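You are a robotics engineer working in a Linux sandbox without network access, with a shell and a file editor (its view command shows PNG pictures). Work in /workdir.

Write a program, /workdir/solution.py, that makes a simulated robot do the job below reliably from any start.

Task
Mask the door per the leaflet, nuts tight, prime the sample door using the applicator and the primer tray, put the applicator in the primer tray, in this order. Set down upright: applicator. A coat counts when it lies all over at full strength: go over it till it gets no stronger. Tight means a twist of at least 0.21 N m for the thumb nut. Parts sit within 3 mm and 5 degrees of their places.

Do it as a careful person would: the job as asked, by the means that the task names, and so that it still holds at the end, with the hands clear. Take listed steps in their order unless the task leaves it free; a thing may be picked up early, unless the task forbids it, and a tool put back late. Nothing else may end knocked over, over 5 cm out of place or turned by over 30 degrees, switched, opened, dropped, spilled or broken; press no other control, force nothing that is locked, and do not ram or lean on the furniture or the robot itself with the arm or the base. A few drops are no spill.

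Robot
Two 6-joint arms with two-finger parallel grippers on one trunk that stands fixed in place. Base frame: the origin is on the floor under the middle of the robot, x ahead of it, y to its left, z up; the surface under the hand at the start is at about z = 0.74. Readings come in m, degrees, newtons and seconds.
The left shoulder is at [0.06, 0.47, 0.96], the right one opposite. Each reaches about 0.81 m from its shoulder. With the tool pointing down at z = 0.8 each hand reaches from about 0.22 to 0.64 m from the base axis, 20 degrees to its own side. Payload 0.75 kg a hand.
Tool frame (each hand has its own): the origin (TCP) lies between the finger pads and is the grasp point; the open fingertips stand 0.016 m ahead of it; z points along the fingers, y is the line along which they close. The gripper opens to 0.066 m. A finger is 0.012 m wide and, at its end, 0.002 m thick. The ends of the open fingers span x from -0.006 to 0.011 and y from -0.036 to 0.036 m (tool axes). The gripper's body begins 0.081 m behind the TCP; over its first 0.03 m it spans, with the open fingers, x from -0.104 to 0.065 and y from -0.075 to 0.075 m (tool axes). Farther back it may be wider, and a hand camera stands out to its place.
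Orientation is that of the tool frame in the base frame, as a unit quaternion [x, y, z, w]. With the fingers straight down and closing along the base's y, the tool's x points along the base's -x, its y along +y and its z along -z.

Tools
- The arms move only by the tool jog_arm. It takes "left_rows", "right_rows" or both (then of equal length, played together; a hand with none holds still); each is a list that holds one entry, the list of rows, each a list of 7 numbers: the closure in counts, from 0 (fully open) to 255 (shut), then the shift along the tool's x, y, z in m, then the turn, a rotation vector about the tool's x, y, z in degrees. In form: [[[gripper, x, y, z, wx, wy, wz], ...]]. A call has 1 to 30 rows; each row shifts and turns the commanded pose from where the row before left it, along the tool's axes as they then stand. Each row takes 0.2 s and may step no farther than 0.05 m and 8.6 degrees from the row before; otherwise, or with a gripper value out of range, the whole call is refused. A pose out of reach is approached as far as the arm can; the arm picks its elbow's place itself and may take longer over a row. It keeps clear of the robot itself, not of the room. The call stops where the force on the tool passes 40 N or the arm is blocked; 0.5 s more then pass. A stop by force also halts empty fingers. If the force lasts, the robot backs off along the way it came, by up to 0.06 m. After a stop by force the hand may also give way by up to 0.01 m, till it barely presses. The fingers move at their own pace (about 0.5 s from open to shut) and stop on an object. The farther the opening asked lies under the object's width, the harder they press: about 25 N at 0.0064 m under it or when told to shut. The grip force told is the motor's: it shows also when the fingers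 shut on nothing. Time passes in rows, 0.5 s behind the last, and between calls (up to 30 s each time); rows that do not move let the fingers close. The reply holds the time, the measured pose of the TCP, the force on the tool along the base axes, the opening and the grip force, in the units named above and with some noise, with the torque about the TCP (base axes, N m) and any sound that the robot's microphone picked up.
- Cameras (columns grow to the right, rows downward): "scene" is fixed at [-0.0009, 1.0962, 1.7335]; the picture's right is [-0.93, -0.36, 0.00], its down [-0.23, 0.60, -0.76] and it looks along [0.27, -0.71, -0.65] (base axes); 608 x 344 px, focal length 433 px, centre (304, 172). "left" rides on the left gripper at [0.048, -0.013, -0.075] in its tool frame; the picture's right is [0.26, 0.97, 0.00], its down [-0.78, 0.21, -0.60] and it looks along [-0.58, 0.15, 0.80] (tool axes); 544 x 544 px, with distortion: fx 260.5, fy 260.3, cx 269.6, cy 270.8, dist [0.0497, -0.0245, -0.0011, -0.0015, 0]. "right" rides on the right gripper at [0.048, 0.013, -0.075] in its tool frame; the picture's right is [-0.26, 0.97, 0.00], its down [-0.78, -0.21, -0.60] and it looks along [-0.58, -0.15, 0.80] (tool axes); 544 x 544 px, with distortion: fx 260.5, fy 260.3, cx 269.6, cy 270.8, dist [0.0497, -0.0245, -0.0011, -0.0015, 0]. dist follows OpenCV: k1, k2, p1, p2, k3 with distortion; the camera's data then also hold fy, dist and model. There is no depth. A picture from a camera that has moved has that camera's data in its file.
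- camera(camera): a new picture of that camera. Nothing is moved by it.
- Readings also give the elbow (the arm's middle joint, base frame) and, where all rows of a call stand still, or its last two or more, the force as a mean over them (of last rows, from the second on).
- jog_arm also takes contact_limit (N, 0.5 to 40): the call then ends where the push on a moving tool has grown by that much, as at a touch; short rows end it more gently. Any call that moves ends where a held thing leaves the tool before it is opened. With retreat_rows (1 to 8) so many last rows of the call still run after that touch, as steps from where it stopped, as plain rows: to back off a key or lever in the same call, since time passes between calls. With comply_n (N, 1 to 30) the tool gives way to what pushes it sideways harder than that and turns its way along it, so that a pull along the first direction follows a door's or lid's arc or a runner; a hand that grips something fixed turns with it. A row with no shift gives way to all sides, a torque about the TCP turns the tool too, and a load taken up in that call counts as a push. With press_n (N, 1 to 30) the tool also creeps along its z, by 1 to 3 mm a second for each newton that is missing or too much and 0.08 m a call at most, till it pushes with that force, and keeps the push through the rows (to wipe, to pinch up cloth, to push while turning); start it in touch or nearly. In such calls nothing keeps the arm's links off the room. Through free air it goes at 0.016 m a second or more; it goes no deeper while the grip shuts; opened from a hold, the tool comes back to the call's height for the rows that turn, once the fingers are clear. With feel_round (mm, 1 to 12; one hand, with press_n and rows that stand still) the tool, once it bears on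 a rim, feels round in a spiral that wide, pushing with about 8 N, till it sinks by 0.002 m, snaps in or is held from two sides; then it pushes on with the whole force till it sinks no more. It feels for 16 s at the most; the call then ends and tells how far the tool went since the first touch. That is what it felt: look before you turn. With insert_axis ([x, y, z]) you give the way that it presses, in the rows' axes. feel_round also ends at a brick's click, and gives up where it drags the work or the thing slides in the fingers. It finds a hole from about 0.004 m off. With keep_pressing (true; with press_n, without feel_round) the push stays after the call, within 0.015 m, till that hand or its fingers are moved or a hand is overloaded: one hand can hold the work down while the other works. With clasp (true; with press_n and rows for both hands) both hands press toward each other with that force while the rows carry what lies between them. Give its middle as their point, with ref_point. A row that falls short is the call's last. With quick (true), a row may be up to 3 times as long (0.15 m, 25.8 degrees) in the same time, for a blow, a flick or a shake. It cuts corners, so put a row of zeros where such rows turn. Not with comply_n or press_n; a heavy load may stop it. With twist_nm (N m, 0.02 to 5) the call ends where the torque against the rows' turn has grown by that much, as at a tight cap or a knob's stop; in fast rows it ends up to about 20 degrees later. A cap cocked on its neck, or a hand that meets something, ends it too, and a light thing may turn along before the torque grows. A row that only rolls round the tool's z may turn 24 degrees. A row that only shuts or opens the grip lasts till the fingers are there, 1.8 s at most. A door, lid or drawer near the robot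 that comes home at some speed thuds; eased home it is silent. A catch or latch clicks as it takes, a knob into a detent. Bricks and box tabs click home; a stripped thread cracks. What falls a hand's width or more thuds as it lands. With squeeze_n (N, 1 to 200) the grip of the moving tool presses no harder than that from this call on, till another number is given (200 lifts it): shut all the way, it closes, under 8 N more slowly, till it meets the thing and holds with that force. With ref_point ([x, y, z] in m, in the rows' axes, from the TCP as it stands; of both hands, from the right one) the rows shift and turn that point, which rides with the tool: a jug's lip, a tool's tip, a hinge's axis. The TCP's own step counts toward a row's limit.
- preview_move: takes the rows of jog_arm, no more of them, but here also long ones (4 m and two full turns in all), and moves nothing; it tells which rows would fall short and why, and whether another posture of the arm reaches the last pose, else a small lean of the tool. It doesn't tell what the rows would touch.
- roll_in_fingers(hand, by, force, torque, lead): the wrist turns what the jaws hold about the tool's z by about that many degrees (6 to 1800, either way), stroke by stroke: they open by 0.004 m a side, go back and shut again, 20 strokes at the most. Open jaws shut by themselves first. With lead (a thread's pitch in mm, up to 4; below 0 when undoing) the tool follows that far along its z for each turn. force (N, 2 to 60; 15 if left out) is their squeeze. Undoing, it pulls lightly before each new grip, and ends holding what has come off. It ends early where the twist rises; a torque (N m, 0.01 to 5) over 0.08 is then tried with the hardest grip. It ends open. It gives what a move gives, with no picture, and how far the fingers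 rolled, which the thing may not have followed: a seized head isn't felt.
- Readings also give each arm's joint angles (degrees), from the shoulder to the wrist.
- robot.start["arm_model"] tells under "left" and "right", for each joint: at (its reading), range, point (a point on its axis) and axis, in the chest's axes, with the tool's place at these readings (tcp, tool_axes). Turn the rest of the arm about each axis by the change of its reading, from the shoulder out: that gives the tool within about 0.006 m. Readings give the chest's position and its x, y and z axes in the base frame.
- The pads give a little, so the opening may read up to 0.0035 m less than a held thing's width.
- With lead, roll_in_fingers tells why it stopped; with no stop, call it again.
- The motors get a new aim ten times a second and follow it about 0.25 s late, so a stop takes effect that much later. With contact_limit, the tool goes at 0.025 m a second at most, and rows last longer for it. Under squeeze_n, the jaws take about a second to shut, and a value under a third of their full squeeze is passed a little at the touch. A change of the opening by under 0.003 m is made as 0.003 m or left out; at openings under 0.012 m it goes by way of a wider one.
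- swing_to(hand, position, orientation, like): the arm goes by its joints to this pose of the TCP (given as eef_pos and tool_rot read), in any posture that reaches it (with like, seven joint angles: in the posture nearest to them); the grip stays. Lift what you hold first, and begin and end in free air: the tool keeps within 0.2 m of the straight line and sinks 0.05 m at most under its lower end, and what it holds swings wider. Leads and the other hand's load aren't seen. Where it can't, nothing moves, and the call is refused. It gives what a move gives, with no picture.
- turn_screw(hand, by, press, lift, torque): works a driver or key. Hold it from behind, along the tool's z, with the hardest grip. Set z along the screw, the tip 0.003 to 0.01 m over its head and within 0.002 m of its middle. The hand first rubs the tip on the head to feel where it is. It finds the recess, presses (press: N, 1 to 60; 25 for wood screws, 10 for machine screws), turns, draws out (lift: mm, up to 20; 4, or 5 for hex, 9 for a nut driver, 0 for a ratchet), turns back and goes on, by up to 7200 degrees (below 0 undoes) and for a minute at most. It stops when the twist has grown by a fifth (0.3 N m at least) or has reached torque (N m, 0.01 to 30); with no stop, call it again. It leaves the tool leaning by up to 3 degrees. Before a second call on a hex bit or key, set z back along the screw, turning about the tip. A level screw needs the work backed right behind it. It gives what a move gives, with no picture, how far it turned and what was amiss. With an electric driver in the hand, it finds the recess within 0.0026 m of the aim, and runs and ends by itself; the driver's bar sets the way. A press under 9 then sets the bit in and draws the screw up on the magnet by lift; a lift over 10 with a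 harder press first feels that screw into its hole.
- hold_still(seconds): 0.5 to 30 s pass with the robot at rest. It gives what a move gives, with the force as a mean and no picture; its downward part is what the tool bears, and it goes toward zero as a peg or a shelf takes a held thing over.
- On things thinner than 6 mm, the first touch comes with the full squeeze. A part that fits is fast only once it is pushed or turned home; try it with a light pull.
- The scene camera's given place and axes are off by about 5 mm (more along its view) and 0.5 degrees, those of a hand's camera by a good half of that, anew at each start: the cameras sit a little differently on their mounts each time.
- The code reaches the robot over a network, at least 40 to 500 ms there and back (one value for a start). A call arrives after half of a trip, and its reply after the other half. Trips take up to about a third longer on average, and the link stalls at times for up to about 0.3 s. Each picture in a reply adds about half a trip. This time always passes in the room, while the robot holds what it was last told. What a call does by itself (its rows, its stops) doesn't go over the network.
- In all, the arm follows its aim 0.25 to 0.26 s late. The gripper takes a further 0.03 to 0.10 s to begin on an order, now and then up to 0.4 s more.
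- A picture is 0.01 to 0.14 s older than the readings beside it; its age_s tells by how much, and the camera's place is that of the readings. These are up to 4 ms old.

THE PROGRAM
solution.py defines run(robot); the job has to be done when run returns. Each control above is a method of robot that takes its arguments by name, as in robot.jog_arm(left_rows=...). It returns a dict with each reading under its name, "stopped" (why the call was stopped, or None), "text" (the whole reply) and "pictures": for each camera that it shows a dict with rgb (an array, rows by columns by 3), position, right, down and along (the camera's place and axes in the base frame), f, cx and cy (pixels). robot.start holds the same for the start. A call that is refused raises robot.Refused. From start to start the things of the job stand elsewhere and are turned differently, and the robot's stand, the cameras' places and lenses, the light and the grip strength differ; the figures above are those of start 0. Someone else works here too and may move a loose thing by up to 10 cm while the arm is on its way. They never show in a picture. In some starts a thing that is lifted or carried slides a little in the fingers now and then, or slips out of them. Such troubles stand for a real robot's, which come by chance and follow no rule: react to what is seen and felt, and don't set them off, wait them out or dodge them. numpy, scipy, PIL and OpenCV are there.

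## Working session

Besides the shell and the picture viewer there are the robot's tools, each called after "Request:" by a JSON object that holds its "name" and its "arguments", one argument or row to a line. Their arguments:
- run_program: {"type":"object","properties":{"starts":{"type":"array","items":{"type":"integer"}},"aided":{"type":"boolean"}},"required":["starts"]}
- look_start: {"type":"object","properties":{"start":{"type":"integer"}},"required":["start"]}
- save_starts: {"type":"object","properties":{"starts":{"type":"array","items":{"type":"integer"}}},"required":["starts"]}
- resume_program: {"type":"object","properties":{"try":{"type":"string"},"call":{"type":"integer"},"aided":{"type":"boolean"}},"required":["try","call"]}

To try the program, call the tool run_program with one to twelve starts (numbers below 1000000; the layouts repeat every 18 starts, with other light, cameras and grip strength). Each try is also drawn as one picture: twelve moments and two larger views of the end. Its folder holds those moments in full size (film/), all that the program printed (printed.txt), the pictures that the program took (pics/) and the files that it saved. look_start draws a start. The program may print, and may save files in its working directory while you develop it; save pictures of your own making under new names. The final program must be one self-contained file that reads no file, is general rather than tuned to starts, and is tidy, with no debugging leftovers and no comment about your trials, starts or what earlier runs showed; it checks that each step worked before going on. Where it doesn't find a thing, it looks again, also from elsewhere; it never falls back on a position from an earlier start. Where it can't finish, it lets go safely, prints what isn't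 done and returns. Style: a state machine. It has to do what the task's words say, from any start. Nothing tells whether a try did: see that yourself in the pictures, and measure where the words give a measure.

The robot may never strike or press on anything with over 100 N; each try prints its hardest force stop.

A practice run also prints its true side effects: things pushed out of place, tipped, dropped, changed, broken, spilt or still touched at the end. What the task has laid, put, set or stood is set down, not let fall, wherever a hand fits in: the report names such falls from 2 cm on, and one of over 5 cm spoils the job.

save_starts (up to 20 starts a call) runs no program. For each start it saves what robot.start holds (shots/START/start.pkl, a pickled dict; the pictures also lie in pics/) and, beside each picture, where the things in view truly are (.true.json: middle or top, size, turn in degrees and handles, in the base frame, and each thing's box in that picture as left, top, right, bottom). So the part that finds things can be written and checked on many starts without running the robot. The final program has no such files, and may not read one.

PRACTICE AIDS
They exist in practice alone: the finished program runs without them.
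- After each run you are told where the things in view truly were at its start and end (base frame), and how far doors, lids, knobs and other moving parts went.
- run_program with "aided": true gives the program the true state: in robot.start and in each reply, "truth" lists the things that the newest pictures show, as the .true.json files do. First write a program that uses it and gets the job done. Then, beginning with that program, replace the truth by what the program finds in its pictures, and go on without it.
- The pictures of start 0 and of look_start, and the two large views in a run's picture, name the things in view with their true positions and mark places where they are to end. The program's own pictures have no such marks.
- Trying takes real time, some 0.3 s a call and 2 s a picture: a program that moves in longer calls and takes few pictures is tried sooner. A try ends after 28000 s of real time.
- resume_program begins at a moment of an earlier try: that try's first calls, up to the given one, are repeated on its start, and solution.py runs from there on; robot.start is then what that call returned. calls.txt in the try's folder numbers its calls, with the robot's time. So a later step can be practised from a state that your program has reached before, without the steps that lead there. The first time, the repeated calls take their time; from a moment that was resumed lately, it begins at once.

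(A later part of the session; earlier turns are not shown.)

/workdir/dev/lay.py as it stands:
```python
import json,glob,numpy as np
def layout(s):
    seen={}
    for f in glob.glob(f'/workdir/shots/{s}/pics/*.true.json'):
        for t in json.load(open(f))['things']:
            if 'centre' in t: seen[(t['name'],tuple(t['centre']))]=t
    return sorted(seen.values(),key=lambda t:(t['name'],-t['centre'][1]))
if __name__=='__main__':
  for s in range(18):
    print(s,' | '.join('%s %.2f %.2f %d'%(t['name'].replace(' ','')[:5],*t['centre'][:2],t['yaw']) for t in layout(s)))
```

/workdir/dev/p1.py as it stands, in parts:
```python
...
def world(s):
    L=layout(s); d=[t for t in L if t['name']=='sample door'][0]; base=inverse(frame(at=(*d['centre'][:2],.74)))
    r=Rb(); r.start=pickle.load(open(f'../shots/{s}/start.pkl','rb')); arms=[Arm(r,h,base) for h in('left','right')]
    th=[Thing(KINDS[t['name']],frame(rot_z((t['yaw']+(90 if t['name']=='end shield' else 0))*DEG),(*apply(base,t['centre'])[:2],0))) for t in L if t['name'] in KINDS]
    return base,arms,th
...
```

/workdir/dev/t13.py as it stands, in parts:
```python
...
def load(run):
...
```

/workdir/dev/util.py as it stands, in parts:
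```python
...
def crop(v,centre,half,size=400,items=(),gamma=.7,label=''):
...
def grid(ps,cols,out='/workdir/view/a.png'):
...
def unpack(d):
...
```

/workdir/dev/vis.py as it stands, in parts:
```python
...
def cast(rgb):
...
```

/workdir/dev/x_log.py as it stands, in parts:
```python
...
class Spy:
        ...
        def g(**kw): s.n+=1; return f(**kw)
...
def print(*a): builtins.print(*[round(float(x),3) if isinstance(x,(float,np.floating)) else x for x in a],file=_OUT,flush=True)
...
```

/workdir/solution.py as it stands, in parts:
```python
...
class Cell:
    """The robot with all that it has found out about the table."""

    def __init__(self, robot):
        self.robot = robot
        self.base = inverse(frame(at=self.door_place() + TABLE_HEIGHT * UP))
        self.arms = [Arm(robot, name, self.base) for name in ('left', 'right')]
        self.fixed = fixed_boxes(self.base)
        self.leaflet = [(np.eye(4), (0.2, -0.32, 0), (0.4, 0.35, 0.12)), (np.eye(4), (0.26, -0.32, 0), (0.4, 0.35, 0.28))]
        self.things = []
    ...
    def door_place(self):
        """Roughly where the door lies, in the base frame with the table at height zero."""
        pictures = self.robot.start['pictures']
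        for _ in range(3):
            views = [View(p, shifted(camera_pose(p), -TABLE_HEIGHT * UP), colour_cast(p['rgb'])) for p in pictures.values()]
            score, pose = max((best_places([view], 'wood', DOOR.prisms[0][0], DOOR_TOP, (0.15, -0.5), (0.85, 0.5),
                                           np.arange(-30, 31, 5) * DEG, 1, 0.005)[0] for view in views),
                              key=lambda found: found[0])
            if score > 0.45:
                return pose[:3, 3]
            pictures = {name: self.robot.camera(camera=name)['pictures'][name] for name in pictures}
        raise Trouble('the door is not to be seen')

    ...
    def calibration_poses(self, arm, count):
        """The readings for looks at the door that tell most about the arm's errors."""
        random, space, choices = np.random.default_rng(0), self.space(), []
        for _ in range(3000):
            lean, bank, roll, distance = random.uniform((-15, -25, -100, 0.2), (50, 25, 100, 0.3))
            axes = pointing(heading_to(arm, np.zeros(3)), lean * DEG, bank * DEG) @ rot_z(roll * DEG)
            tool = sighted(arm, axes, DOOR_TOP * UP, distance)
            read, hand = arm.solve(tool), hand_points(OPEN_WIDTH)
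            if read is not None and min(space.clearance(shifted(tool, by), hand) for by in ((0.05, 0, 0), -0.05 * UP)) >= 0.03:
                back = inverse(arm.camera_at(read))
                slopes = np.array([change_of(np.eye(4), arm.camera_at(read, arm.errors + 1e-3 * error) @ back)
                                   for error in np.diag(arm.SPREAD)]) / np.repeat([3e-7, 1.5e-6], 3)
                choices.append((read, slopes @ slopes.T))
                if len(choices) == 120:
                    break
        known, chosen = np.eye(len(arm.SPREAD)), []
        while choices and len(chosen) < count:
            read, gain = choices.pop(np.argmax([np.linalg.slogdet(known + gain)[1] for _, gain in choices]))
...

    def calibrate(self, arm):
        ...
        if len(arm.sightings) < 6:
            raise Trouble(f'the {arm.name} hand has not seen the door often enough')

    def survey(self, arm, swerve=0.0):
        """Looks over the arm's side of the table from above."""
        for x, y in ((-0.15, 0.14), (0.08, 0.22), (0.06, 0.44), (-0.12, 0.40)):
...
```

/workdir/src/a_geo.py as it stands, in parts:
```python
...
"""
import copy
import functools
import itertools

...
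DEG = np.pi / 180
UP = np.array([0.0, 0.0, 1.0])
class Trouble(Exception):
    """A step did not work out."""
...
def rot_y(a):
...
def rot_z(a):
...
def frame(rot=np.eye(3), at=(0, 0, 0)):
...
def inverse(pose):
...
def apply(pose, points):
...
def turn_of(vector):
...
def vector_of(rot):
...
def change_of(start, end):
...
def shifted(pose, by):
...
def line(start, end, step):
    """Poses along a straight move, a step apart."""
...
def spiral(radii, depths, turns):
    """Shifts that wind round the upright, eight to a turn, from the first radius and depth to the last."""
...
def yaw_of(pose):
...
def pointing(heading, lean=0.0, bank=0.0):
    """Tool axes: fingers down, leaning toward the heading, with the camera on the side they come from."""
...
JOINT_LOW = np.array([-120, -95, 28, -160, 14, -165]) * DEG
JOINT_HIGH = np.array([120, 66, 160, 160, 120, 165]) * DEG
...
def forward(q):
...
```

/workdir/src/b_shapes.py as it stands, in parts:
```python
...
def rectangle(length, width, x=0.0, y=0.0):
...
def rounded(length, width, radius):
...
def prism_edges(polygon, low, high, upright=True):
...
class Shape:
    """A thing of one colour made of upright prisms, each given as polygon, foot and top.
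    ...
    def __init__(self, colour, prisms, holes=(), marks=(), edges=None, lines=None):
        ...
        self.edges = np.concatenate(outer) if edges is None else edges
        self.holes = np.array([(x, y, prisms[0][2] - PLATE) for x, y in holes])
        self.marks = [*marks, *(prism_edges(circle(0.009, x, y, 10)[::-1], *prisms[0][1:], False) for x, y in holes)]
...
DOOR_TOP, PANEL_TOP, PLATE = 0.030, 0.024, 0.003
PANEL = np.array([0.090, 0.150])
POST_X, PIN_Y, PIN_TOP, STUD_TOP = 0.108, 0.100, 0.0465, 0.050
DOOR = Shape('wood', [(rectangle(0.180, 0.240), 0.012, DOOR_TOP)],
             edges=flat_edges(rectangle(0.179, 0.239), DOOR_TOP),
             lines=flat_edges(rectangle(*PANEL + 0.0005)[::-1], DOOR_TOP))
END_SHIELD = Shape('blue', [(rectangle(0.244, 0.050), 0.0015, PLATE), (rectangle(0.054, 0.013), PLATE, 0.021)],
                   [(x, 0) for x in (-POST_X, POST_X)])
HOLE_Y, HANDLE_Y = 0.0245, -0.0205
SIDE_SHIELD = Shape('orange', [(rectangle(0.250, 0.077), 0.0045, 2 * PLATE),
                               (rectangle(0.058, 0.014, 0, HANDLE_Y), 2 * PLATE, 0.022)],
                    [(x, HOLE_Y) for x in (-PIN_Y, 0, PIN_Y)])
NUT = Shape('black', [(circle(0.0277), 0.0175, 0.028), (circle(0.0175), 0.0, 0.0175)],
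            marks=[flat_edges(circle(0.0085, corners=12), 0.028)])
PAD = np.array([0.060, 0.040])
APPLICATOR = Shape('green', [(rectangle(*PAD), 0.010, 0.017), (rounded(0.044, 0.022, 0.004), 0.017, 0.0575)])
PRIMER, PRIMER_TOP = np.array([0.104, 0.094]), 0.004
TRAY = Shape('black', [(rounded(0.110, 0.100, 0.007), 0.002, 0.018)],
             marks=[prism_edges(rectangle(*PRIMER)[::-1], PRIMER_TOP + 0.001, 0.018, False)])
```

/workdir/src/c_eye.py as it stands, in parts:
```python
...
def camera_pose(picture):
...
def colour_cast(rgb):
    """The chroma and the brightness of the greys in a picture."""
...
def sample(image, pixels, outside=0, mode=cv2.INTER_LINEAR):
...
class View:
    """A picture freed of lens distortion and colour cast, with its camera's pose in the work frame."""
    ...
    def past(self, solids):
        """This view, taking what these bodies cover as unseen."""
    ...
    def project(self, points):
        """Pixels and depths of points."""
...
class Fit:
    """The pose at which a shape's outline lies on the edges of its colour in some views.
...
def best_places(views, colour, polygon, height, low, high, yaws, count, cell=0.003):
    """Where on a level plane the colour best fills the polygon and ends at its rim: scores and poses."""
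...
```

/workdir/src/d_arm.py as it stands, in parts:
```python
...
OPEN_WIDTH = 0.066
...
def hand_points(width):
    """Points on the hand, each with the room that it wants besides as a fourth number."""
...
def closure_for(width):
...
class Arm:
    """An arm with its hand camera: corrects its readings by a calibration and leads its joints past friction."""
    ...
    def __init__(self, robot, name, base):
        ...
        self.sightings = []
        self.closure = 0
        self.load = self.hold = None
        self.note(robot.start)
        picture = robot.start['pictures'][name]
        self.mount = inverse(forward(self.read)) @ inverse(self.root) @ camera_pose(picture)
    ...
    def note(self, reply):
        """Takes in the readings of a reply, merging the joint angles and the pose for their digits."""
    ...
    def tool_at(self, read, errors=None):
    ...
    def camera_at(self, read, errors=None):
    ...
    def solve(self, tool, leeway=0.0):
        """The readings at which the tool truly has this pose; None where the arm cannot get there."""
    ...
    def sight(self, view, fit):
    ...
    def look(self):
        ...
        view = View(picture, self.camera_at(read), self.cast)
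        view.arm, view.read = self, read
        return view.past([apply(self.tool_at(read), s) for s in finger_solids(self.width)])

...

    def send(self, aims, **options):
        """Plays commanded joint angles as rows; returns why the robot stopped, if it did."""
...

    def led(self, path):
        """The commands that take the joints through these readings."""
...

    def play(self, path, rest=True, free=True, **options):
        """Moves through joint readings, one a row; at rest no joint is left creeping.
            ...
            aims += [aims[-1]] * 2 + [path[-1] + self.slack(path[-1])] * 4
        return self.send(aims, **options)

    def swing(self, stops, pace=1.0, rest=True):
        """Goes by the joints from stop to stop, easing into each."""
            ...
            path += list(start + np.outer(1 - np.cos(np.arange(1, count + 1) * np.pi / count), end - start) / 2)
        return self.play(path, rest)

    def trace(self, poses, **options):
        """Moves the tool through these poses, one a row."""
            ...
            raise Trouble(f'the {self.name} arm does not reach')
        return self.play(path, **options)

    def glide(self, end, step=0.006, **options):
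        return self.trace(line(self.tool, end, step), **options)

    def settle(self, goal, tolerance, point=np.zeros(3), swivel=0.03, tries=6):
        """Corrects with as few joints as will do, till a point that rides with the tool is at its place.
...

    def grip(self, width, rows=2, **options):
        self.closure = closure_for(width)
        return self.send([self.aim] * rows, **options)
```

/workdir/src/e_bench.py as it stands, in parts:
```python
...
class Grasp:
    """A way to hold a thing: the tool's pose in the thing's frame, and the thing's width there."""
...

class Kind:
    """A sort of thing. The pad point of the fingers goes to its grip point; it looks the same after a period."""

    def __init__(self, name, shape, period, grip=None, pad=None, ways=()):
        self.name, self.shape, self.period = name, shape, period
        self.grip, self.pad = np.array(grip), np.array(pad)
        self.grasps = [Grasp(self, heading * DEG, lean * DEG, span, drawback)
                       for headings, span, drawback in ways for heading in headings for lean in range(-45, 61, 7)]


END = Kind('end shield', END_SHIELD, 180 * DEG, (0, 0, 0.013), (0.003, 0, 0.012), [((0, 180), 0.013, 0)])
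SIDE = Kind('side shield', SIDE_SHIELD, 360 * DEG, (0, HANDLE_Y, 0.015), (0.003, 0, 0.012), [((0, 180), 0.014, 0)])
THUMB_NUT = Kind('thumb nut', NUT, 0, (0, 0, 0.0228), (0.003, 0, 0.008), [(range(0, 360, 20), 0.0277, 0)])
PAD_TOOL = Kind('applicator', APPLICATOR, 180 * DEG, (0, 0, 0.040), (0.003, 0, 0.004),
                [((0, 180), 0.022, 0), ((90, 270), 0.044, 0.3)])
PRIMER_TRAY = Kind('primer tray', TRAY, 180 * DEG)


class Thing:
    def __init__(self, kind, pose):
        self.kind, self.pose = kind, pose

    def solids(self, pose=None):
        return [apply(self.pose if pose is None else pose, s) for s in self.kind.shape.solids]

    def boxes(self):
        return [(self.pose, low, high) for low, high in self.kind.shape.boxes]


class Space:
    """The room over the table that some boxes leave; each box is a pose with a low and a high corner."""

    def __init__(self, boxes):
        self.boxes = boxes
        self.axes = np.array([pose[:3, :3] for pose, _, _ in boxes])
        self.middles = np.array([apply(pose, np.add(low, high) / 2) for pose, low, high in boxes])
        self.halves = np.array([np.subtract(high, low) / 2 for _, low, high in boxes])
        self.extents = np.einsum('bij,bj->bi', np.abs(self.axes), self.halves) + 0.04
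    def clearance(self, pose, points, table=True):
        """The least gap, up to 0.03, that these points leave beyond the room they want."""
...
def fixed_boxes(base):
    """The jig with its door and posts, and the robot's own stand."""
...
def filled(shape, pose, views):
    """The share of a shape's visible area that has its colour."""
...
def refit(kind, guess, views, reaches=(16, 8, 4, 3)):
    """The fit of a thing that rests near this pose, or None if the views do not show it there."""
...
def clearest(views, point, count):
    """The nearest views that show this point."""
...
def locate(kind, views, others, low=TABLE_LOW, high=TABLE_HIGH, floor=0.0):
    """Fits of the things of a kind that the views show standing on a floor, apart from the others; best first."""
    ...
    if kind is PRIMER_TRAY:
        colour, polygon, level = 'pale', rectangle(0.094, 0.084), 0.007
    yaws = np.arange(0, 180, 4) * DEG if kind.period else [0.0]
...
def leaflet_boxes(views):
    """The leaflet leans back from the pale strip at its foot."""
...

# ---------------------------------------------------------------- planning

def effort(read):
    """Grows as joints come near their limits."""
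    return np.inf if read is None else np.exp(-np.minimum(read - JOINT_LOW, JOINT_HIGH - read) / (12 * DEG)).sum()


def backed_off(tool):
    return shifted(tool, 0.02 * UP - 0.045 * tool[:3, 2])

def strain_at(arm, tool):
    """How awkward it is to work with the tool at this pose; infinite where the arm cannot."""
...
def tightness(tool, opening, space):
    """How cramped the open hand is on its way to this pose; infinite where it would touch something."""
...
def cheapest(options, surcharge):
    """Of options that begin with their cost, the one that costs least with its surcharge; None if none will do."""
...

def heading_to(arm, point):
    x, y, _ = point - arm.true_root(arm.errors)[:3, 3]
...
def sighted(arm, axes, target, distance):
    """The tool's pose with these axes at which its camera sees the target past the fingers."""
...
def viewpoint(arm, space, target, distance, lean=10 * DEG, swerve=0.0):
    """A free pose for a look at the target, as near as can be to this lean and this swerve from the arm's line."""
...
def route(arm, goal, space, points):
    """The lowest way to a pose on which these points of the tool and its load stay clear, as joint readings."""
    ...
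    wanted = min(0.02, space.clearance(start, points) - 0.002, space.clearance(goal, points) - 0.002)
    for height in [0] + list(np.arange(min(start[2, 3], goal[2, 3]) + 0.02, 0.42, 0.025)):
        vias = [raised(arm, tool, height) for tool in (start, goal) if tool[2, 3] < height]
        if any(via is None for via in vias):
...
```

View /workdir/view/a.png

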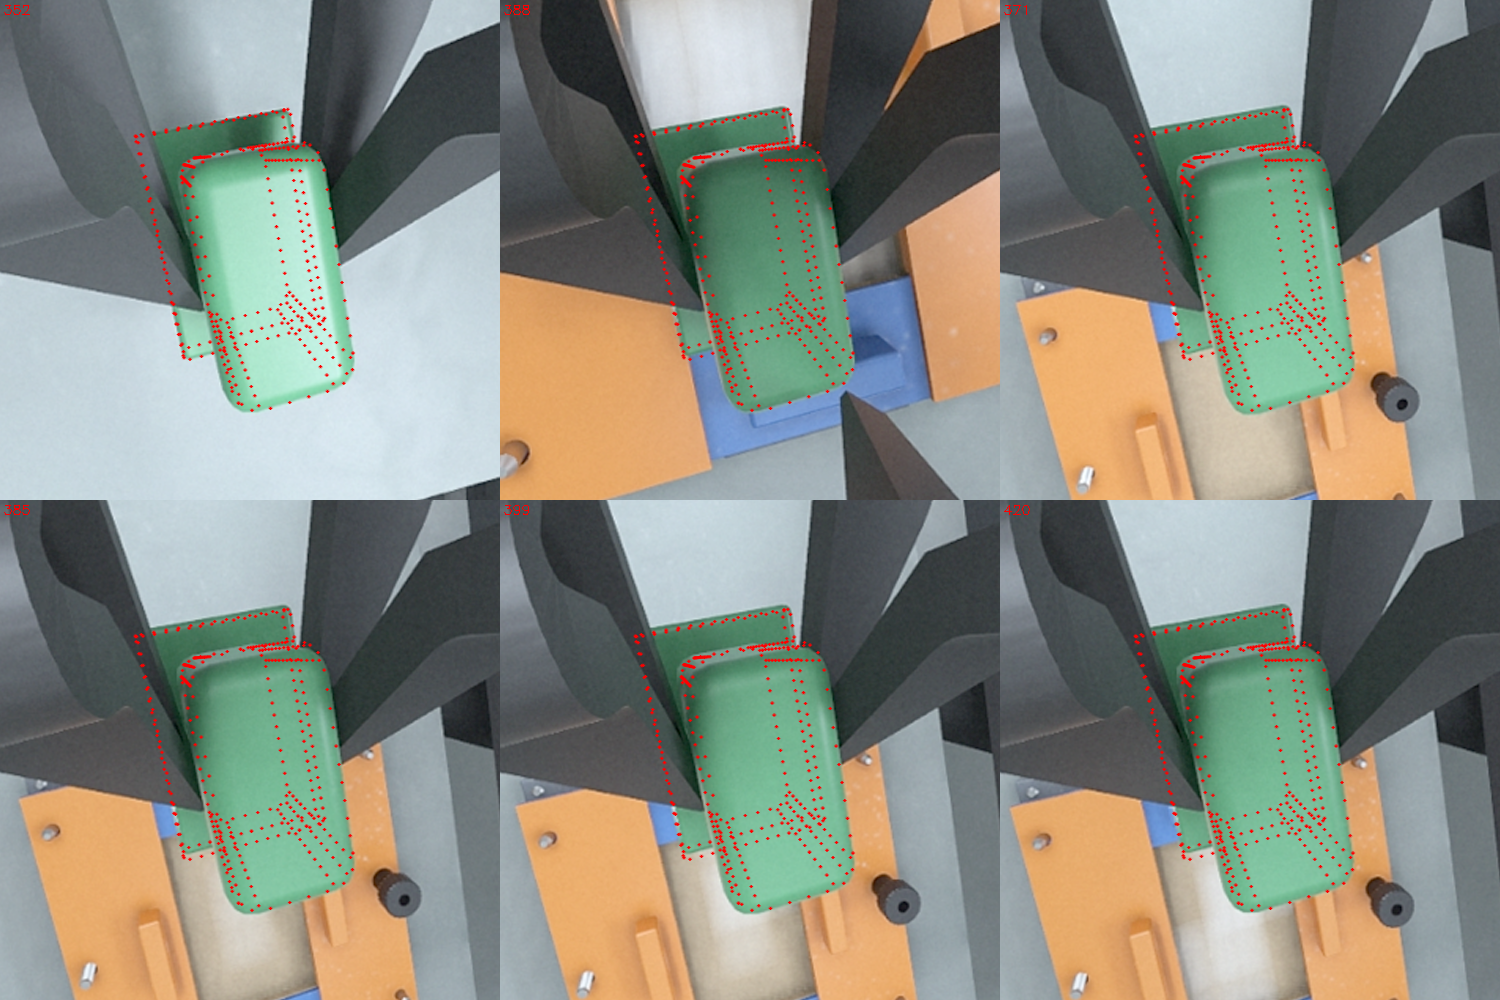

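Request:
{"name": "resume_program", "arguments": {
  "try": "020_start15",
  "call": 368,
  "aided": true
}}

```text
start 15: the program ran to its end; ended at 893 s after 41 calls; force stops 0; side effects: mask pad is still touched; picture: runs/021_start15/film.png
truly, at the start (base frame, m): end shield middle [0.401, 0.278, 0.75], turned -89.0 degrees; side shield middle [0.366, 0.363, 0.751], turned -2.0 degrees; end shield middle [0.424, -0.202, 0.75], turned 2.0 degrees; side shield middle [0.455, 0.532, 0.751], turned 21.0 degrees; thumb nut middle [0.32, -0.265, 0.754], turned -144.0 degrees; thumb nut middle [0.344, -0.195, 0.754], turned -19.0 degrees; applicator middle [0.32, -0.406, 0.769], turned 94.0 degrees; sample door middle [0.395, 0.08, 0.761], turned -90.0 degrees; primer tray middle [0.552, -0.225, 0.749], turned 170.0 degrees; mask tray top [0.552, -0.225, 0.744], turned 170.0 degrees
truly, at the end (base frame, m): end shield middle [0.395, 0.18, 0.781], turned -90.0 degrees; side shield middle [0.312, 0.08, 0.781], turned 90.0 degrees; end shield middle [0.396, -0.02, 0.781], turned 90.0 degrees; side shield middle [0.478, 0.081, 0.781], turned -90.0 degrees; thumb nut middle [0.32, -0.265, 0.754], turned -144.0 degrees; thumb nut middle [0.287, 0.08, 0.79], turned 53.0 degrees; applicator middle [0.392, -0.179, 0.922], turned -89.0 degrees; sample door middle [0.395, 0.08, 0.761], turned -90.0 degrees; primer tray middle [0.553, -0.225, 0.749], turned 170.0 degrees; mask tray top [0.553, -0.225, 0.744], turned 170.0 degrees; leaflet middle [0.735, -0.009, 0.873], turned -90.0 degrees
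```

```bash
cd /workdir; cat runs/021_start15/out.txt
```

```text
fresh
   --      |    --      | 161  0.257 | 163  0.253 | 152  0.236
   --      | 182  0.239 | 182  0.260 | 180  0.261 | 168  0.229
   --      | 180  0.259 | 183  0.250 | 183  0.247 | 172  0.213
   --      | 151  0.266 | 153  0.264 | 152  0.259 | 144  0.240

201  0.284 | 212  0.292 | 213  0.282 | 217  0.268 | 208  0.264
219  0.284 | 238  0.231 | 238  0.231 | 239  0.226 | 224  0.258
221  0.292 | 236  0.242 | 240  0.217 | 242  0.205 | 230  0.240
187  0.291 | 201  0.276 | 204  0.265 | 208  0.254 | 194  0.250
  end [-16.62 -40.43  51.58] (array([-17., -40.,  54.]), 2, [0.764, 0.824]) [0.5, -1.27, 2.34]
loop
   --      |    --      | 233 -0.073 | 230 -0.063 | 184  0.036
   --      |    --      | 253 -0.040 | 252 -0.045 | 237 -0.072
   --      | 252 -0.046 | 254 -0.038 | 253 -0.042 | 239 -0.070
   --      | 220 -0.067 | 227 -0.074 | 219 -0.060 | 172  0.035

217  0.115 | 253  0.001 | 253 -0.000 | 254  0.000 | 229  0.097
254 -0.000 | 253  0.000 | 254 -0.000 | 254  0.000 | 254  0.000
253  0.000 | 253  0.000 | 253 -0.000 | 254  0.001 | 253 -0.001
204  0.113 | 253 -0.000 | 254  0.000 | 254 -0.000 | 215  0.091
  end [-19.61 -39.35  51.52] (array([-20., -39.,  54.]), 2, [0.764, 0.824]) [-1.33, -3.19, 2.27]
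loop
   --      |    --      | 228 -0.073 | 229 -0.070 | 216 -0.076
   --      |    --      | 249 -0.058 | 248 -0.062 | 236 -0.079
   --      | 247 -0.066 | 249 -0.058 | 248 -0.061 | 237 -0.080
   --      | 218 -0.071 | 220 -0.072 | 218 -0.070 | 206 -0.080

254  0.001 | 254  0.000 | 254  0.000 | 253 -0.001 | 253  0.002
254  0.001 | 254  0.001 | 253  0.000 | 254  0.000 | 253  0.001
254 -0.000 | 253 -0.001 | 253  0.000 | 254  0.000 | 254  0.000
253  0.001 | 254 -0.000 | 254  0.001 | 254  0.000 | 253  0.003
  end [-19.86 -37.06  51.95] (array([-20., -37.,  54.]), 2, [0.764, 0.824]) [3.84, 4.19, 0.2]
loop
   --      |    --      | 212 -0.072 | 214 -0.071 | 203 -0.073
   --      | 230 -0.070 | 233 -0.070 | 232 -0.067 | 222 -0.079
   --      | 231 -0.069 | 233 -0.069 | 232 -0.066 | 222 -0.081
   --      | 204 -0.072 | 207 -0.075 | 204 -0.071 | 192 -0.071

254  0.000 | 254 -0.000 | 253  0.000 | 253 -0.001 | 254 -0.002
254 -0.000 | 253 -0.000 | 254 -0.000 | 254  0.001 | 254 -0.000
254 -0.000 | 253  0.000 | 253  0.001 | 253  0.000 | 254 -0.000
253 -0.000 | 253 -0.001 | 253 -0.000 | 254  0.000 | 253  0.001
  end [-20.3  -39.44  51.87] (array([-21., -39.,  54.]), 2, [0.764, 0.824]) [6.81, 5.9, 0.67]
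loop
   --      |    --      | 222 -0.074 | 221 -0.068 | 210 -0.069
   --      |    --      | 242 -0.067 | 240 -0.067 | 230 -0.077
   --      | 240 -0.071 | 242 -0.069 | 241 -0.069 | 231 -0.077
   --      | 210 -0.072 | 217 -0.075 | 212 -0.067 | 198 -0.070

251 -0.000 | 253 -0.000 | 253  0.000 | 253 -0.000 | 254 -0.001
254  0.002 | 254  0.000 | 254  0.000 | 254  0.001 | 253 -0.000
253 -0.000 | 253 -0.000 | 254 -0.001 | 254  0.002 | 254  0.000
245  0.003 | 254  0.000 | 253  0.000 | 253 -0.000 | 253 -0.000
saved r at call 409
```

```bash
cd /workdir && cat runs/013_start15/out.txt runs/014_start15/out.txt; head -30 runs/016_start15/out.txt; cat dev/t13.py; python3 - <<'EOF'
import pickle
s=pickle.load(open('/workdir/shots/0/start.pkl','rb')); print(s['arm_model']['left']['range'], s['arm_model']['right']['range'])
EOF
ls runs/*/log.pkl runs/*/*.pkl | sort -u
```

```text
right 18.0 0.598
  check thumb nut [-0.22 -0.5   0.72 -0.13 -0.01  0.  ] 27 0.844 0.717
  check thumb nut gone
right 18.0 0.598
  check thumb nut [-0.18 -0.43  0.96  0.   -0.01 -0.  ] 42 0.933 1.0
  check thumb nut [-0.4  -0.2   0.14 -0.05  0.04 -0.  ] 46 1.0 1.0
  grasp miss [-0.11  0.81  0.72  0.35  0.02  0.34]
  width 0.026
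  hold [-1.06  0.61  0.95  0.01  0.46 -0.01] 31 0.97
  hold [ 0.11  0.06  0.03 -0.18 -0.05  0.02] 29 0.91
  settled True [ 0.09  0.71 18.15  0.23 -0.04  0.21]
hover ([0.286, 0.08, 0.808], 82.0, 1)
saved h at call 172
  hold [ 0.27  0.09 -0.16 -0.16  0.74  0.04] 30 0.94
  probe [ 0.57  0.71  7.7  -0.28  0.5  -0.42] [4.1, 11.44, 5.24]
probe ([0.287, 0.08, 0.798], 82.0, 0)
  hold [ 0.22 -0.02 -0.07 -0.03  0.55 -0.01] 30 0.94
  down [ 0.72  0.87  7.56 -0.32  0.78  0.1 ] [-4.38, -10.13, 6.1]
down ([0.287, 0.08, 0.798], 83.0, 0)
saved d at call 180
open ([0.287, 0.08, 0.798], 83.0, 0)
free ([0.287, 0.08, 0.798], 83.0, 0)
saved e at call 188
0 seen z 8.05 37 miss [-0.74 -0.66  0.07  0.3   0.01 -0.38]
   truth ([0.287, 0.08, 0.798], 83.0, 0)
   w 0.026 33.3 turned -208.946 stop None tq [0.27, 0.34, 0.09] F [3.5, -7.2, -10.6] w 0.026 []
1 seen z 7.52 39 miss [-0.67  0.88 -0.12 -0.26 -0.1  -0.31]
   truth ([0.287, 0.08, 0.797], -125.0, 0)
   w 0.026 33.2 turned -209.452 stop None tq [-0.51, -0.29, 0.03] F [0.5, -3.4, 2.1] w 0.026 []
2 seen z 6.66 38 miss [ 1.14  0.24 -0.18  0.03 -0.34  0.12]
   truth ([0.287, 0.08, 0.796], 28.0, 0)
   w 0.026 32.6 turned -209.716 stop None tq [-0.04, 0.15, 0.08] F [-3.2, 3.9, 6.6] w 0.026 []
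3 seen z 6.07 37 miss [-0.09 -0.34  0.38  0.3  -0.19 -0.94]
   truth ([0.287, 0.08, 0.796], 180.0, 0)
   w 0.026 32.6 turned -208.053 stop None tq [0.26, 0.42, 0.1] F [1.9, -4.3, 7.1] w 0.026 []
4 seen z 5.05 37 miss [-0.46  0.71 -0.14  0.38 -0.18 -1.23]
   truth ([0.287, 0.08, 0.795], -28.0, 0)
   w 0.026 32.6 turned -208.352 stop None tq [-0.43, -0.29, 0.02] F [-4.4, 2.5, 8.0] w 0.026 []
5 seen z 4.29 34 miss [ 0.84 -0.78 -0.3   0.07 -0.05 -0.53]
   truth ([0.287, 0.08, 0.794], 123.0, 0)
   w 0.026 32.8 turned -209.462 stop None tq [0.19, 0.19, 0.0] F [2.2, -6.6, -6.3] w 0.026 []
6 seen z 3.65 36 miss [ 0.42  0.07  0.57 -0.28  0.    0.06]
   truth ([0.287, 0.08, 0.794], -87.0, 0)
   w 0.026 33.3 turned -209.797 stop None tq [-0.56, -0.21, 0.13] F [-3.8, 8.0, 3.5] w 0.026 []
7 seen z 2.81 36 miss [ 0.84  0.65 -0.04  0.2  -0.21 -0.62]
   truth ([0.287, 0.08, 0.793], 62.0, 0)
   w 0.026 33.3 turned -209.719 stop None tq [-0.45, -0.36, 0.0] F [0.2, -3.0, 2.4] w 0.026 []
8 seen z 2.39 37 miss [ 0.17 -0.43  0.4  -0.09  0.42  0.43]
   truth ([0.287, 0.08, 0.792], -149.0, 0)
   w 0.026 33.0 turned -209.946 stop None tq [0.2, 0.34, 0.1] F [5.9, -11.5, 3.3] w 0.026 []
9 seen z 1.28 37 miss [-0.06  0.04  0.41  0.55  0.34 -0.21]
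   truth ([0.287, 0.08, 0.791], 1.0, 0)
   w 0.026 33.6 turned -209.538 stop None tq [-0.06, 0.09, 0.02] F [7.3, -13.9, -7.3] w 0.026 []
from util import *
from e_bench import *
from lay import layout
def load(run):
    L=pickle.load(open(f'../runs/{run}/log.pkl','rb')); L=L['views'] if isinstance(L,dict) else None
    if L is None:
        L=pickle.load(open(f'../runs/{run}/log.pkl','rb'))[:28]; S=pickle.load(open(f'../runs/{run}/state_a.pkl','rb'))
        L=L[8:14]+L[22:]
    return [unpack(d) for d in L]
if __name__=='__main__':
  for run in sys.argv[1:]:
    s=int(run.split('start')[1])%18; V=load(run); T=layout(s); door=[t for t in T if t['name']=='sample door'][0]['centre']
    boxes=fixed_boxes(inverse(frame(at=(*door[:2],.74)))); lb=leaflet_boxes(V); print(run,'leaflet',lb[0][0][:2,3],yaw_of(lb[0][0])/DEG,[(np.subtract(t['centre'],door),t['yaw']) for t in T if t['name']=='leaflet']); boxes+=lb
    for k,n in ((SIDE,2),(END,2),(PAD_TOOL,1),(PRIMER_TRAY,1),(THUMB_NUT,2)):
        t0=time.time(); F=locate(k,V,Space(boxes))
        for f in F:
            tt=min([t for t in T if t['name']==k.name],key=lambda t:np.linalg.norm(np.subtract(t['centre'],door)[:2]-f.pose[:2,3]))
            print('  ',k.name,f.pose[:3,3],'err',np.round((f.pose[:2,3]-np.subtract(tt['centre'],door)[:2])*1000,1),'yaw %.1f/%d n %d share %.2f fill %.2f'%(yaw_of(f.pose)/DEG,tt['yaw'],f.count,f.share,f.fill),'%.1fs'%(time.time()-t0))
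        for f in F[:n]: boxes+=Thing(k,f.pose).boxes()
[[-175.0, 175.0], [-104.0, 70.0], [0.0, 0.0], [2.0, 178.0], [-175.0, 175.0], [-105.0, 126.0], [-175.0, 175.0]] [[-175.0, 175.0], [-104.0, 70.0], [0.0, 0.0], [2.0, 178.0], [-175.0, 175.0], [-105.0, 126.0], [-175.0, 175.0]]
runs/002_start2/log.pkl
runs/003_start2/log.pkl
runs/003_start4/log.pkl
runs/004_start2/log.pkl
runs/004_start4/log.pkl
runs/005_start0/log.pkl
runs/005_start16/log.pkl
runs/005_start2/log.pkl
runs/005_start7/log.pkl
runs/006_start2/log.pkl
runs/006_start3/log.pkl
runs/007_start2/log.pkl
runs/008_start2/log.pkl
runs/008_start3/log.pkl
runs/009_start3/log.pkl
runs/009_start7/log.pkl
runs/010_start0/log.pkl
runs/010_start17/log.pkl
runs/010_start2/log.pkl
runs/010_start5/log.pkl
runs/011_start15/log.pkl
runs/011_start15/state_a.pkl
runs/011_start15/state_b.pkl
runs/011_start15/state_c.pkl
runs/011_start16/log.pkl
runs/011_start16/state_a.pkl
runs/011_start16/state_b.pkl
runs/011_start16/state_c.pkl
runs/012_start15/log.pkl
runs/012_start15/state_a.pkl
runs/012_start15/state_b.pkl
runs/012_start15/state_c.pkl
runs/012_start16/log.pkl
runs/012_start16/state_a.pkl
runs/013_start15/log.pkl
runs/014_start15/log.pkl
runs/014_start15/state_d.pkl
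runs/014_start15/state_e.pkl
runs/014_start15/state_h.pkl
runs/015_start15/log.pkl
runs/015_start15/state_r.pkl
runs/015_start15/state_t.pkl
runs/016_start15/log.pkl
runs/016_start15/state_t.pkl
runs/016_start15/state_u.pkl
runs/017_start15/log.pkl
runs/017_start15/state_u.pkl
runs/018_start15/log.pkl
runs/018_start15/state_p.pkl
runs/018_start15/state_q.pkl
runs/020_start15/log.pkl
runs/020_start15/state_d.pkl
runs/020_start15/state_r.pkl
runs/021_start15/log.pkl
runs/021_start15/state_r.pkl
```

```bash
cd /workdir/dev; python3 - <<'EOF'
from t13 import *
MM=np.repeat([1000,1/DEG],3)
for run in ('012_start15','012_start16','010_start0','010_start5','010_start2','010_start17'):
    s=int(run.split('start')[1]); V=load(run); T=layout(s); door=[t for t in T if t['name']=='sample door'][0]['centre']
    tt=[t for t in T if t['name']=='primer tray'][0]; g=frame(rot_z(tt['yaw']*DEG),(*np.subtract(tt['centre'],door)[:2],0)); near=clearest(V,g[:3,3],5); out=[]
    for lv in (.003,.005,.007,.009,.010,.012):
        sh=Shape('black', [(rounded(0.110, 0.100, 0.007), 0.002, 0.018)],marks=[prism_edges(rectangle(*PRIMER)[::-1], lv, 0.018, False)])
        f=Fit(sh,g,near,[0.02, 0.02, 0.001, 0.005, 0.005, .2]); out.append('%d:%d/%.2f'%(lv*1000,f.count,f.share))
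    print(run,*out)
ims=[]
V=load('012_start15'); T=layout(15); door=[t for t in T if t['name']=='sample door'][0]['centre']; tt=[t for t in T if t['name']=='primer tray'][0]; g=frame(rot_z(tt['yaw']*DEG),(*np.subtract(tt['centre'],door)[:2],0))
for v in clearest(V,g[:3,3],3): ims.append(crop(v,g[:3,3],.08,500))
L={d['n']:d for d in pickle.load(open('../runs/018_start15/log.pkl','rb'))}
for n in (358,363,354): ims.append(crop(unpack(L[n]),g[:3,3],.08,500))
grid(ims,3)
EOF
```

```text
012_start15 3:667/0.59 5:747/0.66 7:817/0.72 9:820/0.73 10:802/0.71 12:698/0.62
012_start16 3:775/0.63 5:833/0.68 7:878/0.71 9:902/0.73 10:881/0.72 12:764/0.62
010_start0 3:612/0.52 5:592/0.51 7:658/0.56 9:614/0.53 10:608/0.52 12:595/0.51
010_start5 3:489/0.51 5:531/0.56 7:602/0.64 9:603/0.64 10:588/0.62 12:490/0.52
010_start2 3:675/0.58 5:671/0.58 7:721/0.62 9:665/0.57 10:621/0.53 12:548/0.47
010_start17 3:569/0.56 5:666/0.65 7:682/0.67 9:656/0.64 10:613/0.60 12:571/0.56
```

View /workdir/view/a.png

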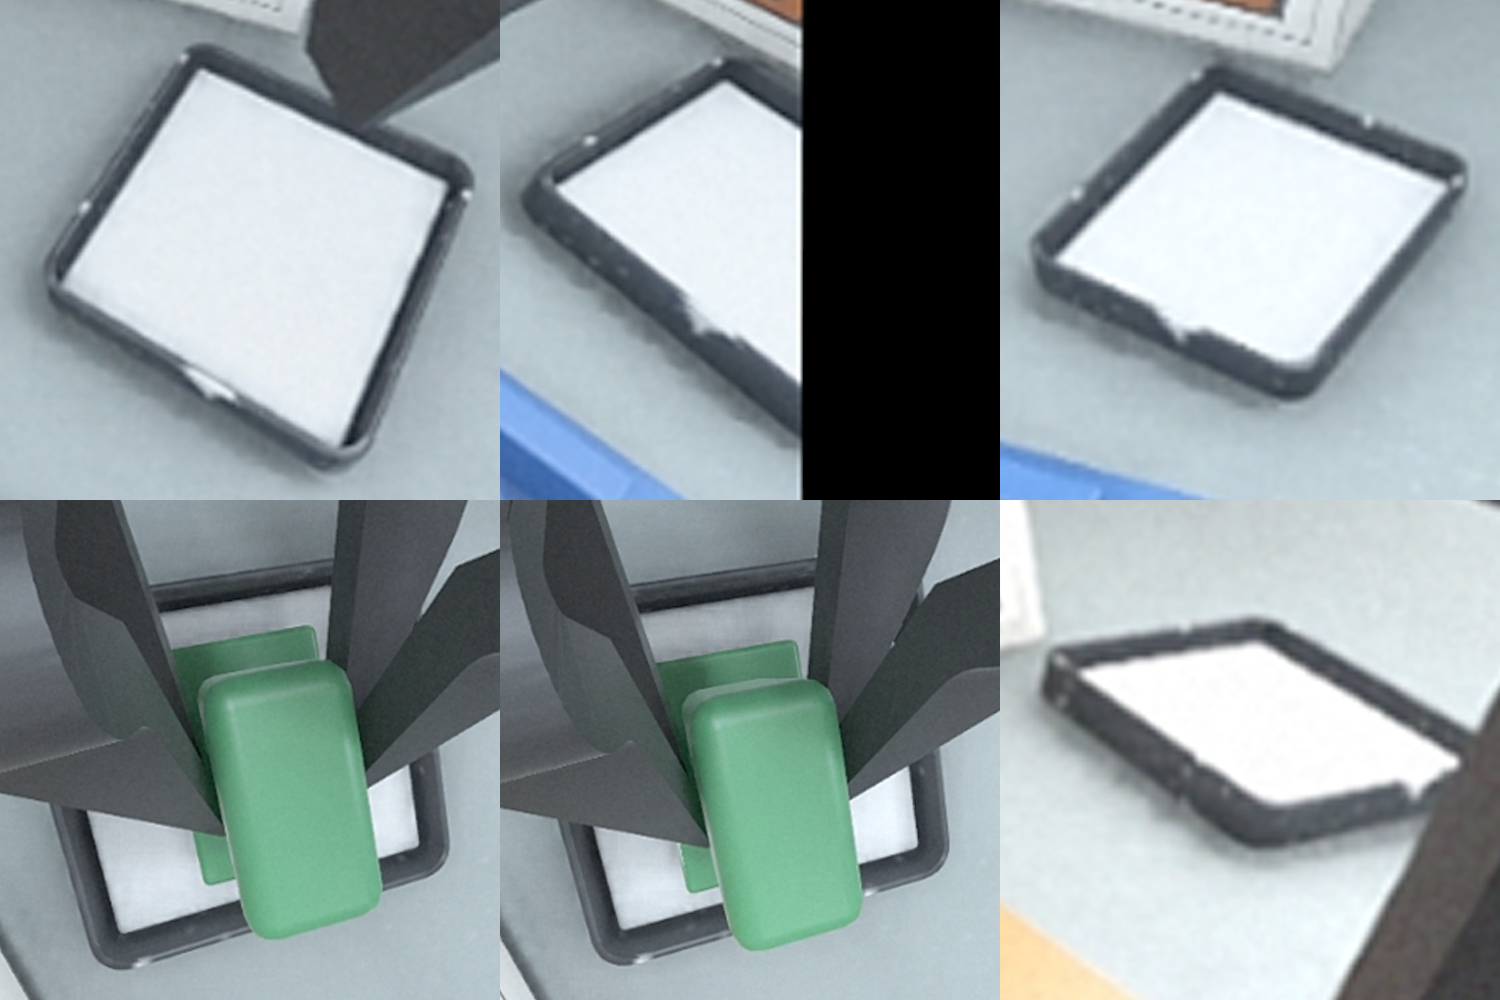

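```bash
cd /workdir && cp -r src dev/src_v1 && python3 - <<'EOF'
import re
def sub(path, old, new, count=1):
    s=open(path).read(); assert old in s, (path, old); open(path,'w').write(s.replace(old,new,count))
# shapes
sub('src/b_shapes.py',"PRIMER, PRIMER_TOP = np.array([0.104, 0.094]), 0.004","PRIMER, PRIMER_TOP = np.array([0.103, 0.093]), 0.010")
sub('src/b_shapes.py',"PRIMER_TOP + 0.001, 0.018","PRIMER_TOP - 0.0015, 0.018")
sub('src/b_shapes.py',"self.holes = np.array([(x, y, prisms[0][2] - PLATE) for x, y in holes])","self.holes = np.array([(x, y, prisms[0][2] - PLATE) for x, y in holes] or [(0, 0, 0)])")
sub('src/a_geo.py',"import copy\nimport functools","import copy\nimport enum\nimport functools")
# arm
s=open('src/d_arm.py').read()
a=s.index('    def send(self'); b=s.index('    def led(self')
s=s[:a]+'''    def send(self, aims):
        """Plays commanded joint angles as rows, after the fingers have gone to their closure."""
        rows, last = [[self.closure] + [0.0] * 6] * (self.closure != self.closure_sent), forward(self.aim)
        for aim in aims:
            step = inverse(last) @ forward(aim)
            turn = vector_of(step[:3, :3])
            parts = 1 + int(max(np.linalg.norm(step[:3, 3]) / 0.049, np.linalg.norm(turn) / (8.5 * DEG)))
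            for k in range(parts):
                shift = turn_of(-turn * k / parts) @ step[:3, 3] / parts
                rows.append([self.closure, *np.round(np.r_[shift, turn / parts / DEG], 7).tolist()])
            last = last @ step
        self.aim, self.closure_sent, self.parked = np.array(aims[-1]), self.closure, False
        for k in range(0, len(rows), 30):
            self.note(self.robot.jog_arm(**{f'{self.name}_rows': [rows[k:k + 30]]}))
            if self.reply['stopped']:
                self.aim = self.read.copy()
                raise Trouble(f'the {self.name} arm was stopped: {self.reply["stopped"]}')

'''+s[b:]
s=s.replace("def play(self, path, rest=True, free=True, **options):","def play(self, path, rest=True, free=True):").replace("        return self.send(aims, **options)","        self.send(aims)")
s=s.replace("        return self.play(path, rest)","        self.play(path, rest)").replace("        return self.play(path, **options)","        self.play(path, **options)").replace("        return self.trace(line(self.tool, end, step), **options)","        self.trace(line(self.tool, end, step), **options)")
s=s.replace("""    def grip(self, width, rows=2, **options):
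        self.closure = closure_for(width)
        return self.send([self.aim] * rows, **options)""","""    def grip(self, width):
        self.closure = closure_for(width)
        self.send([self.aim] * 2)""")
s=s.replace("""        self.closure = 0
        self.load = self.hold = None
""","""        self.closure = self.closure_sent = 0
        self.parked = False
        self.load = self.grasp = self.hold = None
""")
s=s.replace("""        view.arm, view.read = self, read
        return view""","""        view.read = read
        return view""")
open('src/d_arm.py','w').write(s)
# bench
s=open('src/e_bench.py').read()
a=s.index('class Kind:'); b=s.index('class Space:')
s=s[:a]+'''class Kind:
    """A sort of thing. The pad point of the fingers goes to its grip point; it looks the same after a period."""

    def __init__(self, name, count, shape, period, grip=None, pad=None, ways=()):
        self.name, self.count, self.shape, self.period = name, count, shape, period
        self.grip, self.pad = np.array(grip), np.array(pad)
        self.grasps = sorted((Grasp(self, heading * DEG, lean * DEG, span, drawback) for heading, span, drawback in ways
                              for lean in range(-42, 57, 7)), key=lambda grasp: grasp.cost)

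    def alike(self, pose, period=None):
        """This pose turned about its upright by each number of periods."""
        return [pose @ frame(rot_z(turn)) for turn in np.arange(0, 359 * DEG, period or self.period or 20 * DEG)]


END = Kind('end shield', 2, END_SHIELD, 180 * DEG, (0, 0, 0.013), (0.003, 0, 0.012), [(0, 0.013, 0)])
SIDE = Kind('side shield', 2, SIDE_SHIELD, 360 * DEG, (0, HANDLE_Y, 0.015), (0.003, 0, 0.012),
            [(0, 0.014, 0), (180, 0.014, 0)])
THUMB_NUT = Kind('thumb nut', 2, NUT, 0, (0, 0, 0.0228), (0.002, 0, 0.008), [(0, 0.0277, 0)])
PAD_TOOL = Kind('applicator', 1, APPLICATOR, 180 * DEG, (0, 0, 0.040), (0.003, 0, 0.004),
                [(0, 0.022, 0), (90, 0.044, 0.3)])
PRIMER_TRAY = Kind('primer tray', 1, TRAY, 180 * DEG)
KINDS = (SIDE, END, PAD_TOOL, PRIMER_TRAY, THUMB_NUT)


class Thing:
    def __init__(self, kind, pose):
        self.kind, self.pose = kind, pose
        self.mounted = False

    def solids(self):
        return [apply(self.pose, solid) for solid in self.kind.shape.solids]

    def boxes(self):
        return [(self.pose, low, high) for low, high in self.kind.shape.boxes]


'''+s[b:]
s=s.replace('''    """Grows as joints come near their limits."""
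    return np.inf if read is None else np.exp(-np.minimum(read - JOINT_LOW, JOINT_HIGH - read) / (12 * DEG)).sum()
''','''    """Grows as joints come near their limits."""
    if read is None:
        return np.inf
    margin = np.minimum(read - JOINT_LOW, JOINT_HIGH - read) / DEG
    return (np.exp(-margin / 12) + 2 * np.exp(-margin / 4)).sum()
''')
s=s.replace('''def heading_to(arm, point):''','''class Station:
    """Where a thing is to be worked with: choices, each a list of its poses that all have to be within reach."""

    def __init__(self, choices, space):
        self.choices, self.space = choices, space
        self.known = {}

    def best(self, arm, grasp):
        """The cost and the poses of the choice that is easiest with this arm and grasp."""
        if (arm, grasp) not in self.known:
            options = [(max(strain_at(arm, pose @ grasp.tool) for pose in poses), poses) for poses in self.choices]
            self.known[arm, grasp] = cheapest(options, lambda poses: max(
                tightness(pose @ grasp.tool, grasp.opening, self.space) for pose in poses)) or (np.inf, None)
        return self.known[arm, grasp]


def best_leg(arms, kind, stations, later=()):
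    """Cost, arm and grasp that serve these stations best without letting go, and the later ones if they can."""
    best = np.inf, None, None
    for grasp, arm in itertools.product(kind.grasps, arms):
        cost = grasp.cost
        for station, most in [(s, np.inf) for s in stations] + [(s, REGRASP_COST) for s in later]:
            if cost < best[0]:
                cost += min(most, station.best(arm, grasp)[0])
        if cost < best[0]:
            best = cost, arm, grasp
    return best


def heading_to(arm, point):''')
s=s.replace('''# ---------------------------------------------------------------- planning
''','''# ---------------------------------------------------------------- planning

REGRASP_COST = 3.5
CRUISE_HEIGHT = 0.068  # clears any loose thing, wherever it may have been moved

''')
s=s.replace('''    for height in [0] + list(np.arange(min(start[2, 3], goal[2, 3]) + 0.02, 0.42, 0.025)):
''','''    hang = max(tool[2, 3] - apply(tool, points[:, :3])[:, 2].min() for tool in (start, goal))
    for height in np.arange(CRUISE_HEIGHT + hang, 0.42, 0.02):
''')
s=s.replace("colour, polygon, level = 'pale', rectangle(0.094, 0.084), 0.007","colour, polygon, level = 'pale', rectangle(0.096, 0.086), PRIMER_TOP")
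open('src/e_bench.py','w').write(s)
EOF
cat > src/f_cell.py <<'EOF'
from e_bench import *


# ---------------------------------------------------------------- the work cell

TABLE_HEIGHT, TABLE_EDGE = 0.74, -0.185


class Cell:
    """The robot with all that it has found out about the table."""

    def __init__(self, robot):
        self.robot = robot
        self.base = inverse(frame(at=self.door_place() + TABLE_HEIGHT * UP))
        self.arms = [Arm(robot, name, self.base) for name in ('left', 'right')]
        self.fixed = fixed_boxes(self.base)
        self.leaflet = [(np.eye(4), (0.2, -0.32, 0), (0.4, 0.35, 0.12)), (np.eye(4), (0.26, -0.32, 0), (0.4, 0.35, 0.28))]
        self.things = []
        self.views = []

    def door_place(self):
        """Roughly where the door lies, in the base frame with the table at height zero."""
        pictures = self.robot.start['pictures']
        for _ in range(3):
            views = [View(p, shifted(camera_pose(p), -TABLE_HEIGHT * UP), colour_cast(p['rgb'])) for p in pictures.values()]
            score, pose = max((best_places([view], 'wood', DOOR.prisms[0][0], DOOR_TOP, (0.15, -0.5), (0.85, 0.5),
                                           np.arange(-30, 31, 5) * DEG, 1, 0.005)[0] for view in views),
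                              key=lambda found: found[0])
            if score > 0.45:
                return pose[:3, 3]
            pictures = {name: self.robot.camera(camera=name)['pictures'][name] for name in pictures}
        raise Trouble('the door is not to be seen')

    def loose(self, kind):
        return [thing for thing in self.things if thing.kind is kind and not thing.mounted]

    def space(self, *without):
        return Space(self.fixed + self.leaflet + [box for t in self.things if t not in without for box in t.boxes()])

    # -- getting about

    def swept(self, arm):
        """Points on the hand and on its load."""
        points = hand_points(round(max(arm.width, OPEN_WIDTH * (1 - arm.closure / 255)), 3))
        if arm.load:
            carried = apply(inverse(arm.hold), arm.load.kind.shape.points)
            points = np.r_[points, np.c_[carried, np.zeros(len(carried))]]
        return points

    def park(self, arm):
        if not arm.parked:
            arm.closure = 0
            goal = frame(pointing(-arm.side * 20 * DEG), apply(self.base, (0.30, arm.side * 0.47, 1.0)))
            arm.swing(route(arm, goal, self.space(), self.swept(arm)), 1.3, False)
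            arm.parked = True

    def travel(self, arm, goal, pace=1.0, rest=True):
        """Moves an arm by a free way, with the other one parked."""
        for other in self.arms:
            if other is not arm:
                self.park(other)
        arm.swing(route(arm, goal, self.space(arm.load), self.swept(arm)), pace, rest)

    # -- looking

    def calibration_poses(self, arm, count):
        """The readings for looks at the door that tell most about the arm's errors."""
        random, space, choices = np.random.default_rng(len(self.views)), self.space(), []
        for _ in range(3000):
            lean, bank, roll, distance = random.uniform((-15, -25, -100, 0.2), (50, 25, 100, 0.3))
            axes = pointing(heading_to(arm, np.zeros(3)), lean * DEG, bank * DEG) @ rot_z(roll * DEG)
            tool = sighted(arm, axes, DOOR_TOP * UP, distance)
            read, hand = arm.solve(tool), hand_points(OPEN_WIDTH)
            if read is not None and min(space.clearance(shifted(tool, by), hand) for by in ((0.05, 0, 0), -0.05 * UP)) >= 0.03:
                back = inverse(arm.camera_at(read))
                slopes = np.array([change_of(np.eye(4), arm.camera_at(read, arm.errors + 1e-3 * error) @ back)
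                                   for error in np.diag(arm.SPREAD)]) / np.repeat([3e-7, 1.5e-6], 3)
                choices.append((read, slopes @ slopes.T))
                if len(choices) == 120:
                    break
        known, chosen = np.eye(len(arm.SPREAD)), []
        while choices and len(chosen) < count:
            read, gain = choices.pop(np.argmax([np.linalg.slogdet(known + gain)[1] for _, gain in choices]))
            known += gain
            chosen.append(read)
        return chosen

    def calibrate(self, arm):
        """Looks at the bare door from all round to learn where the hand and its camera truly are."""
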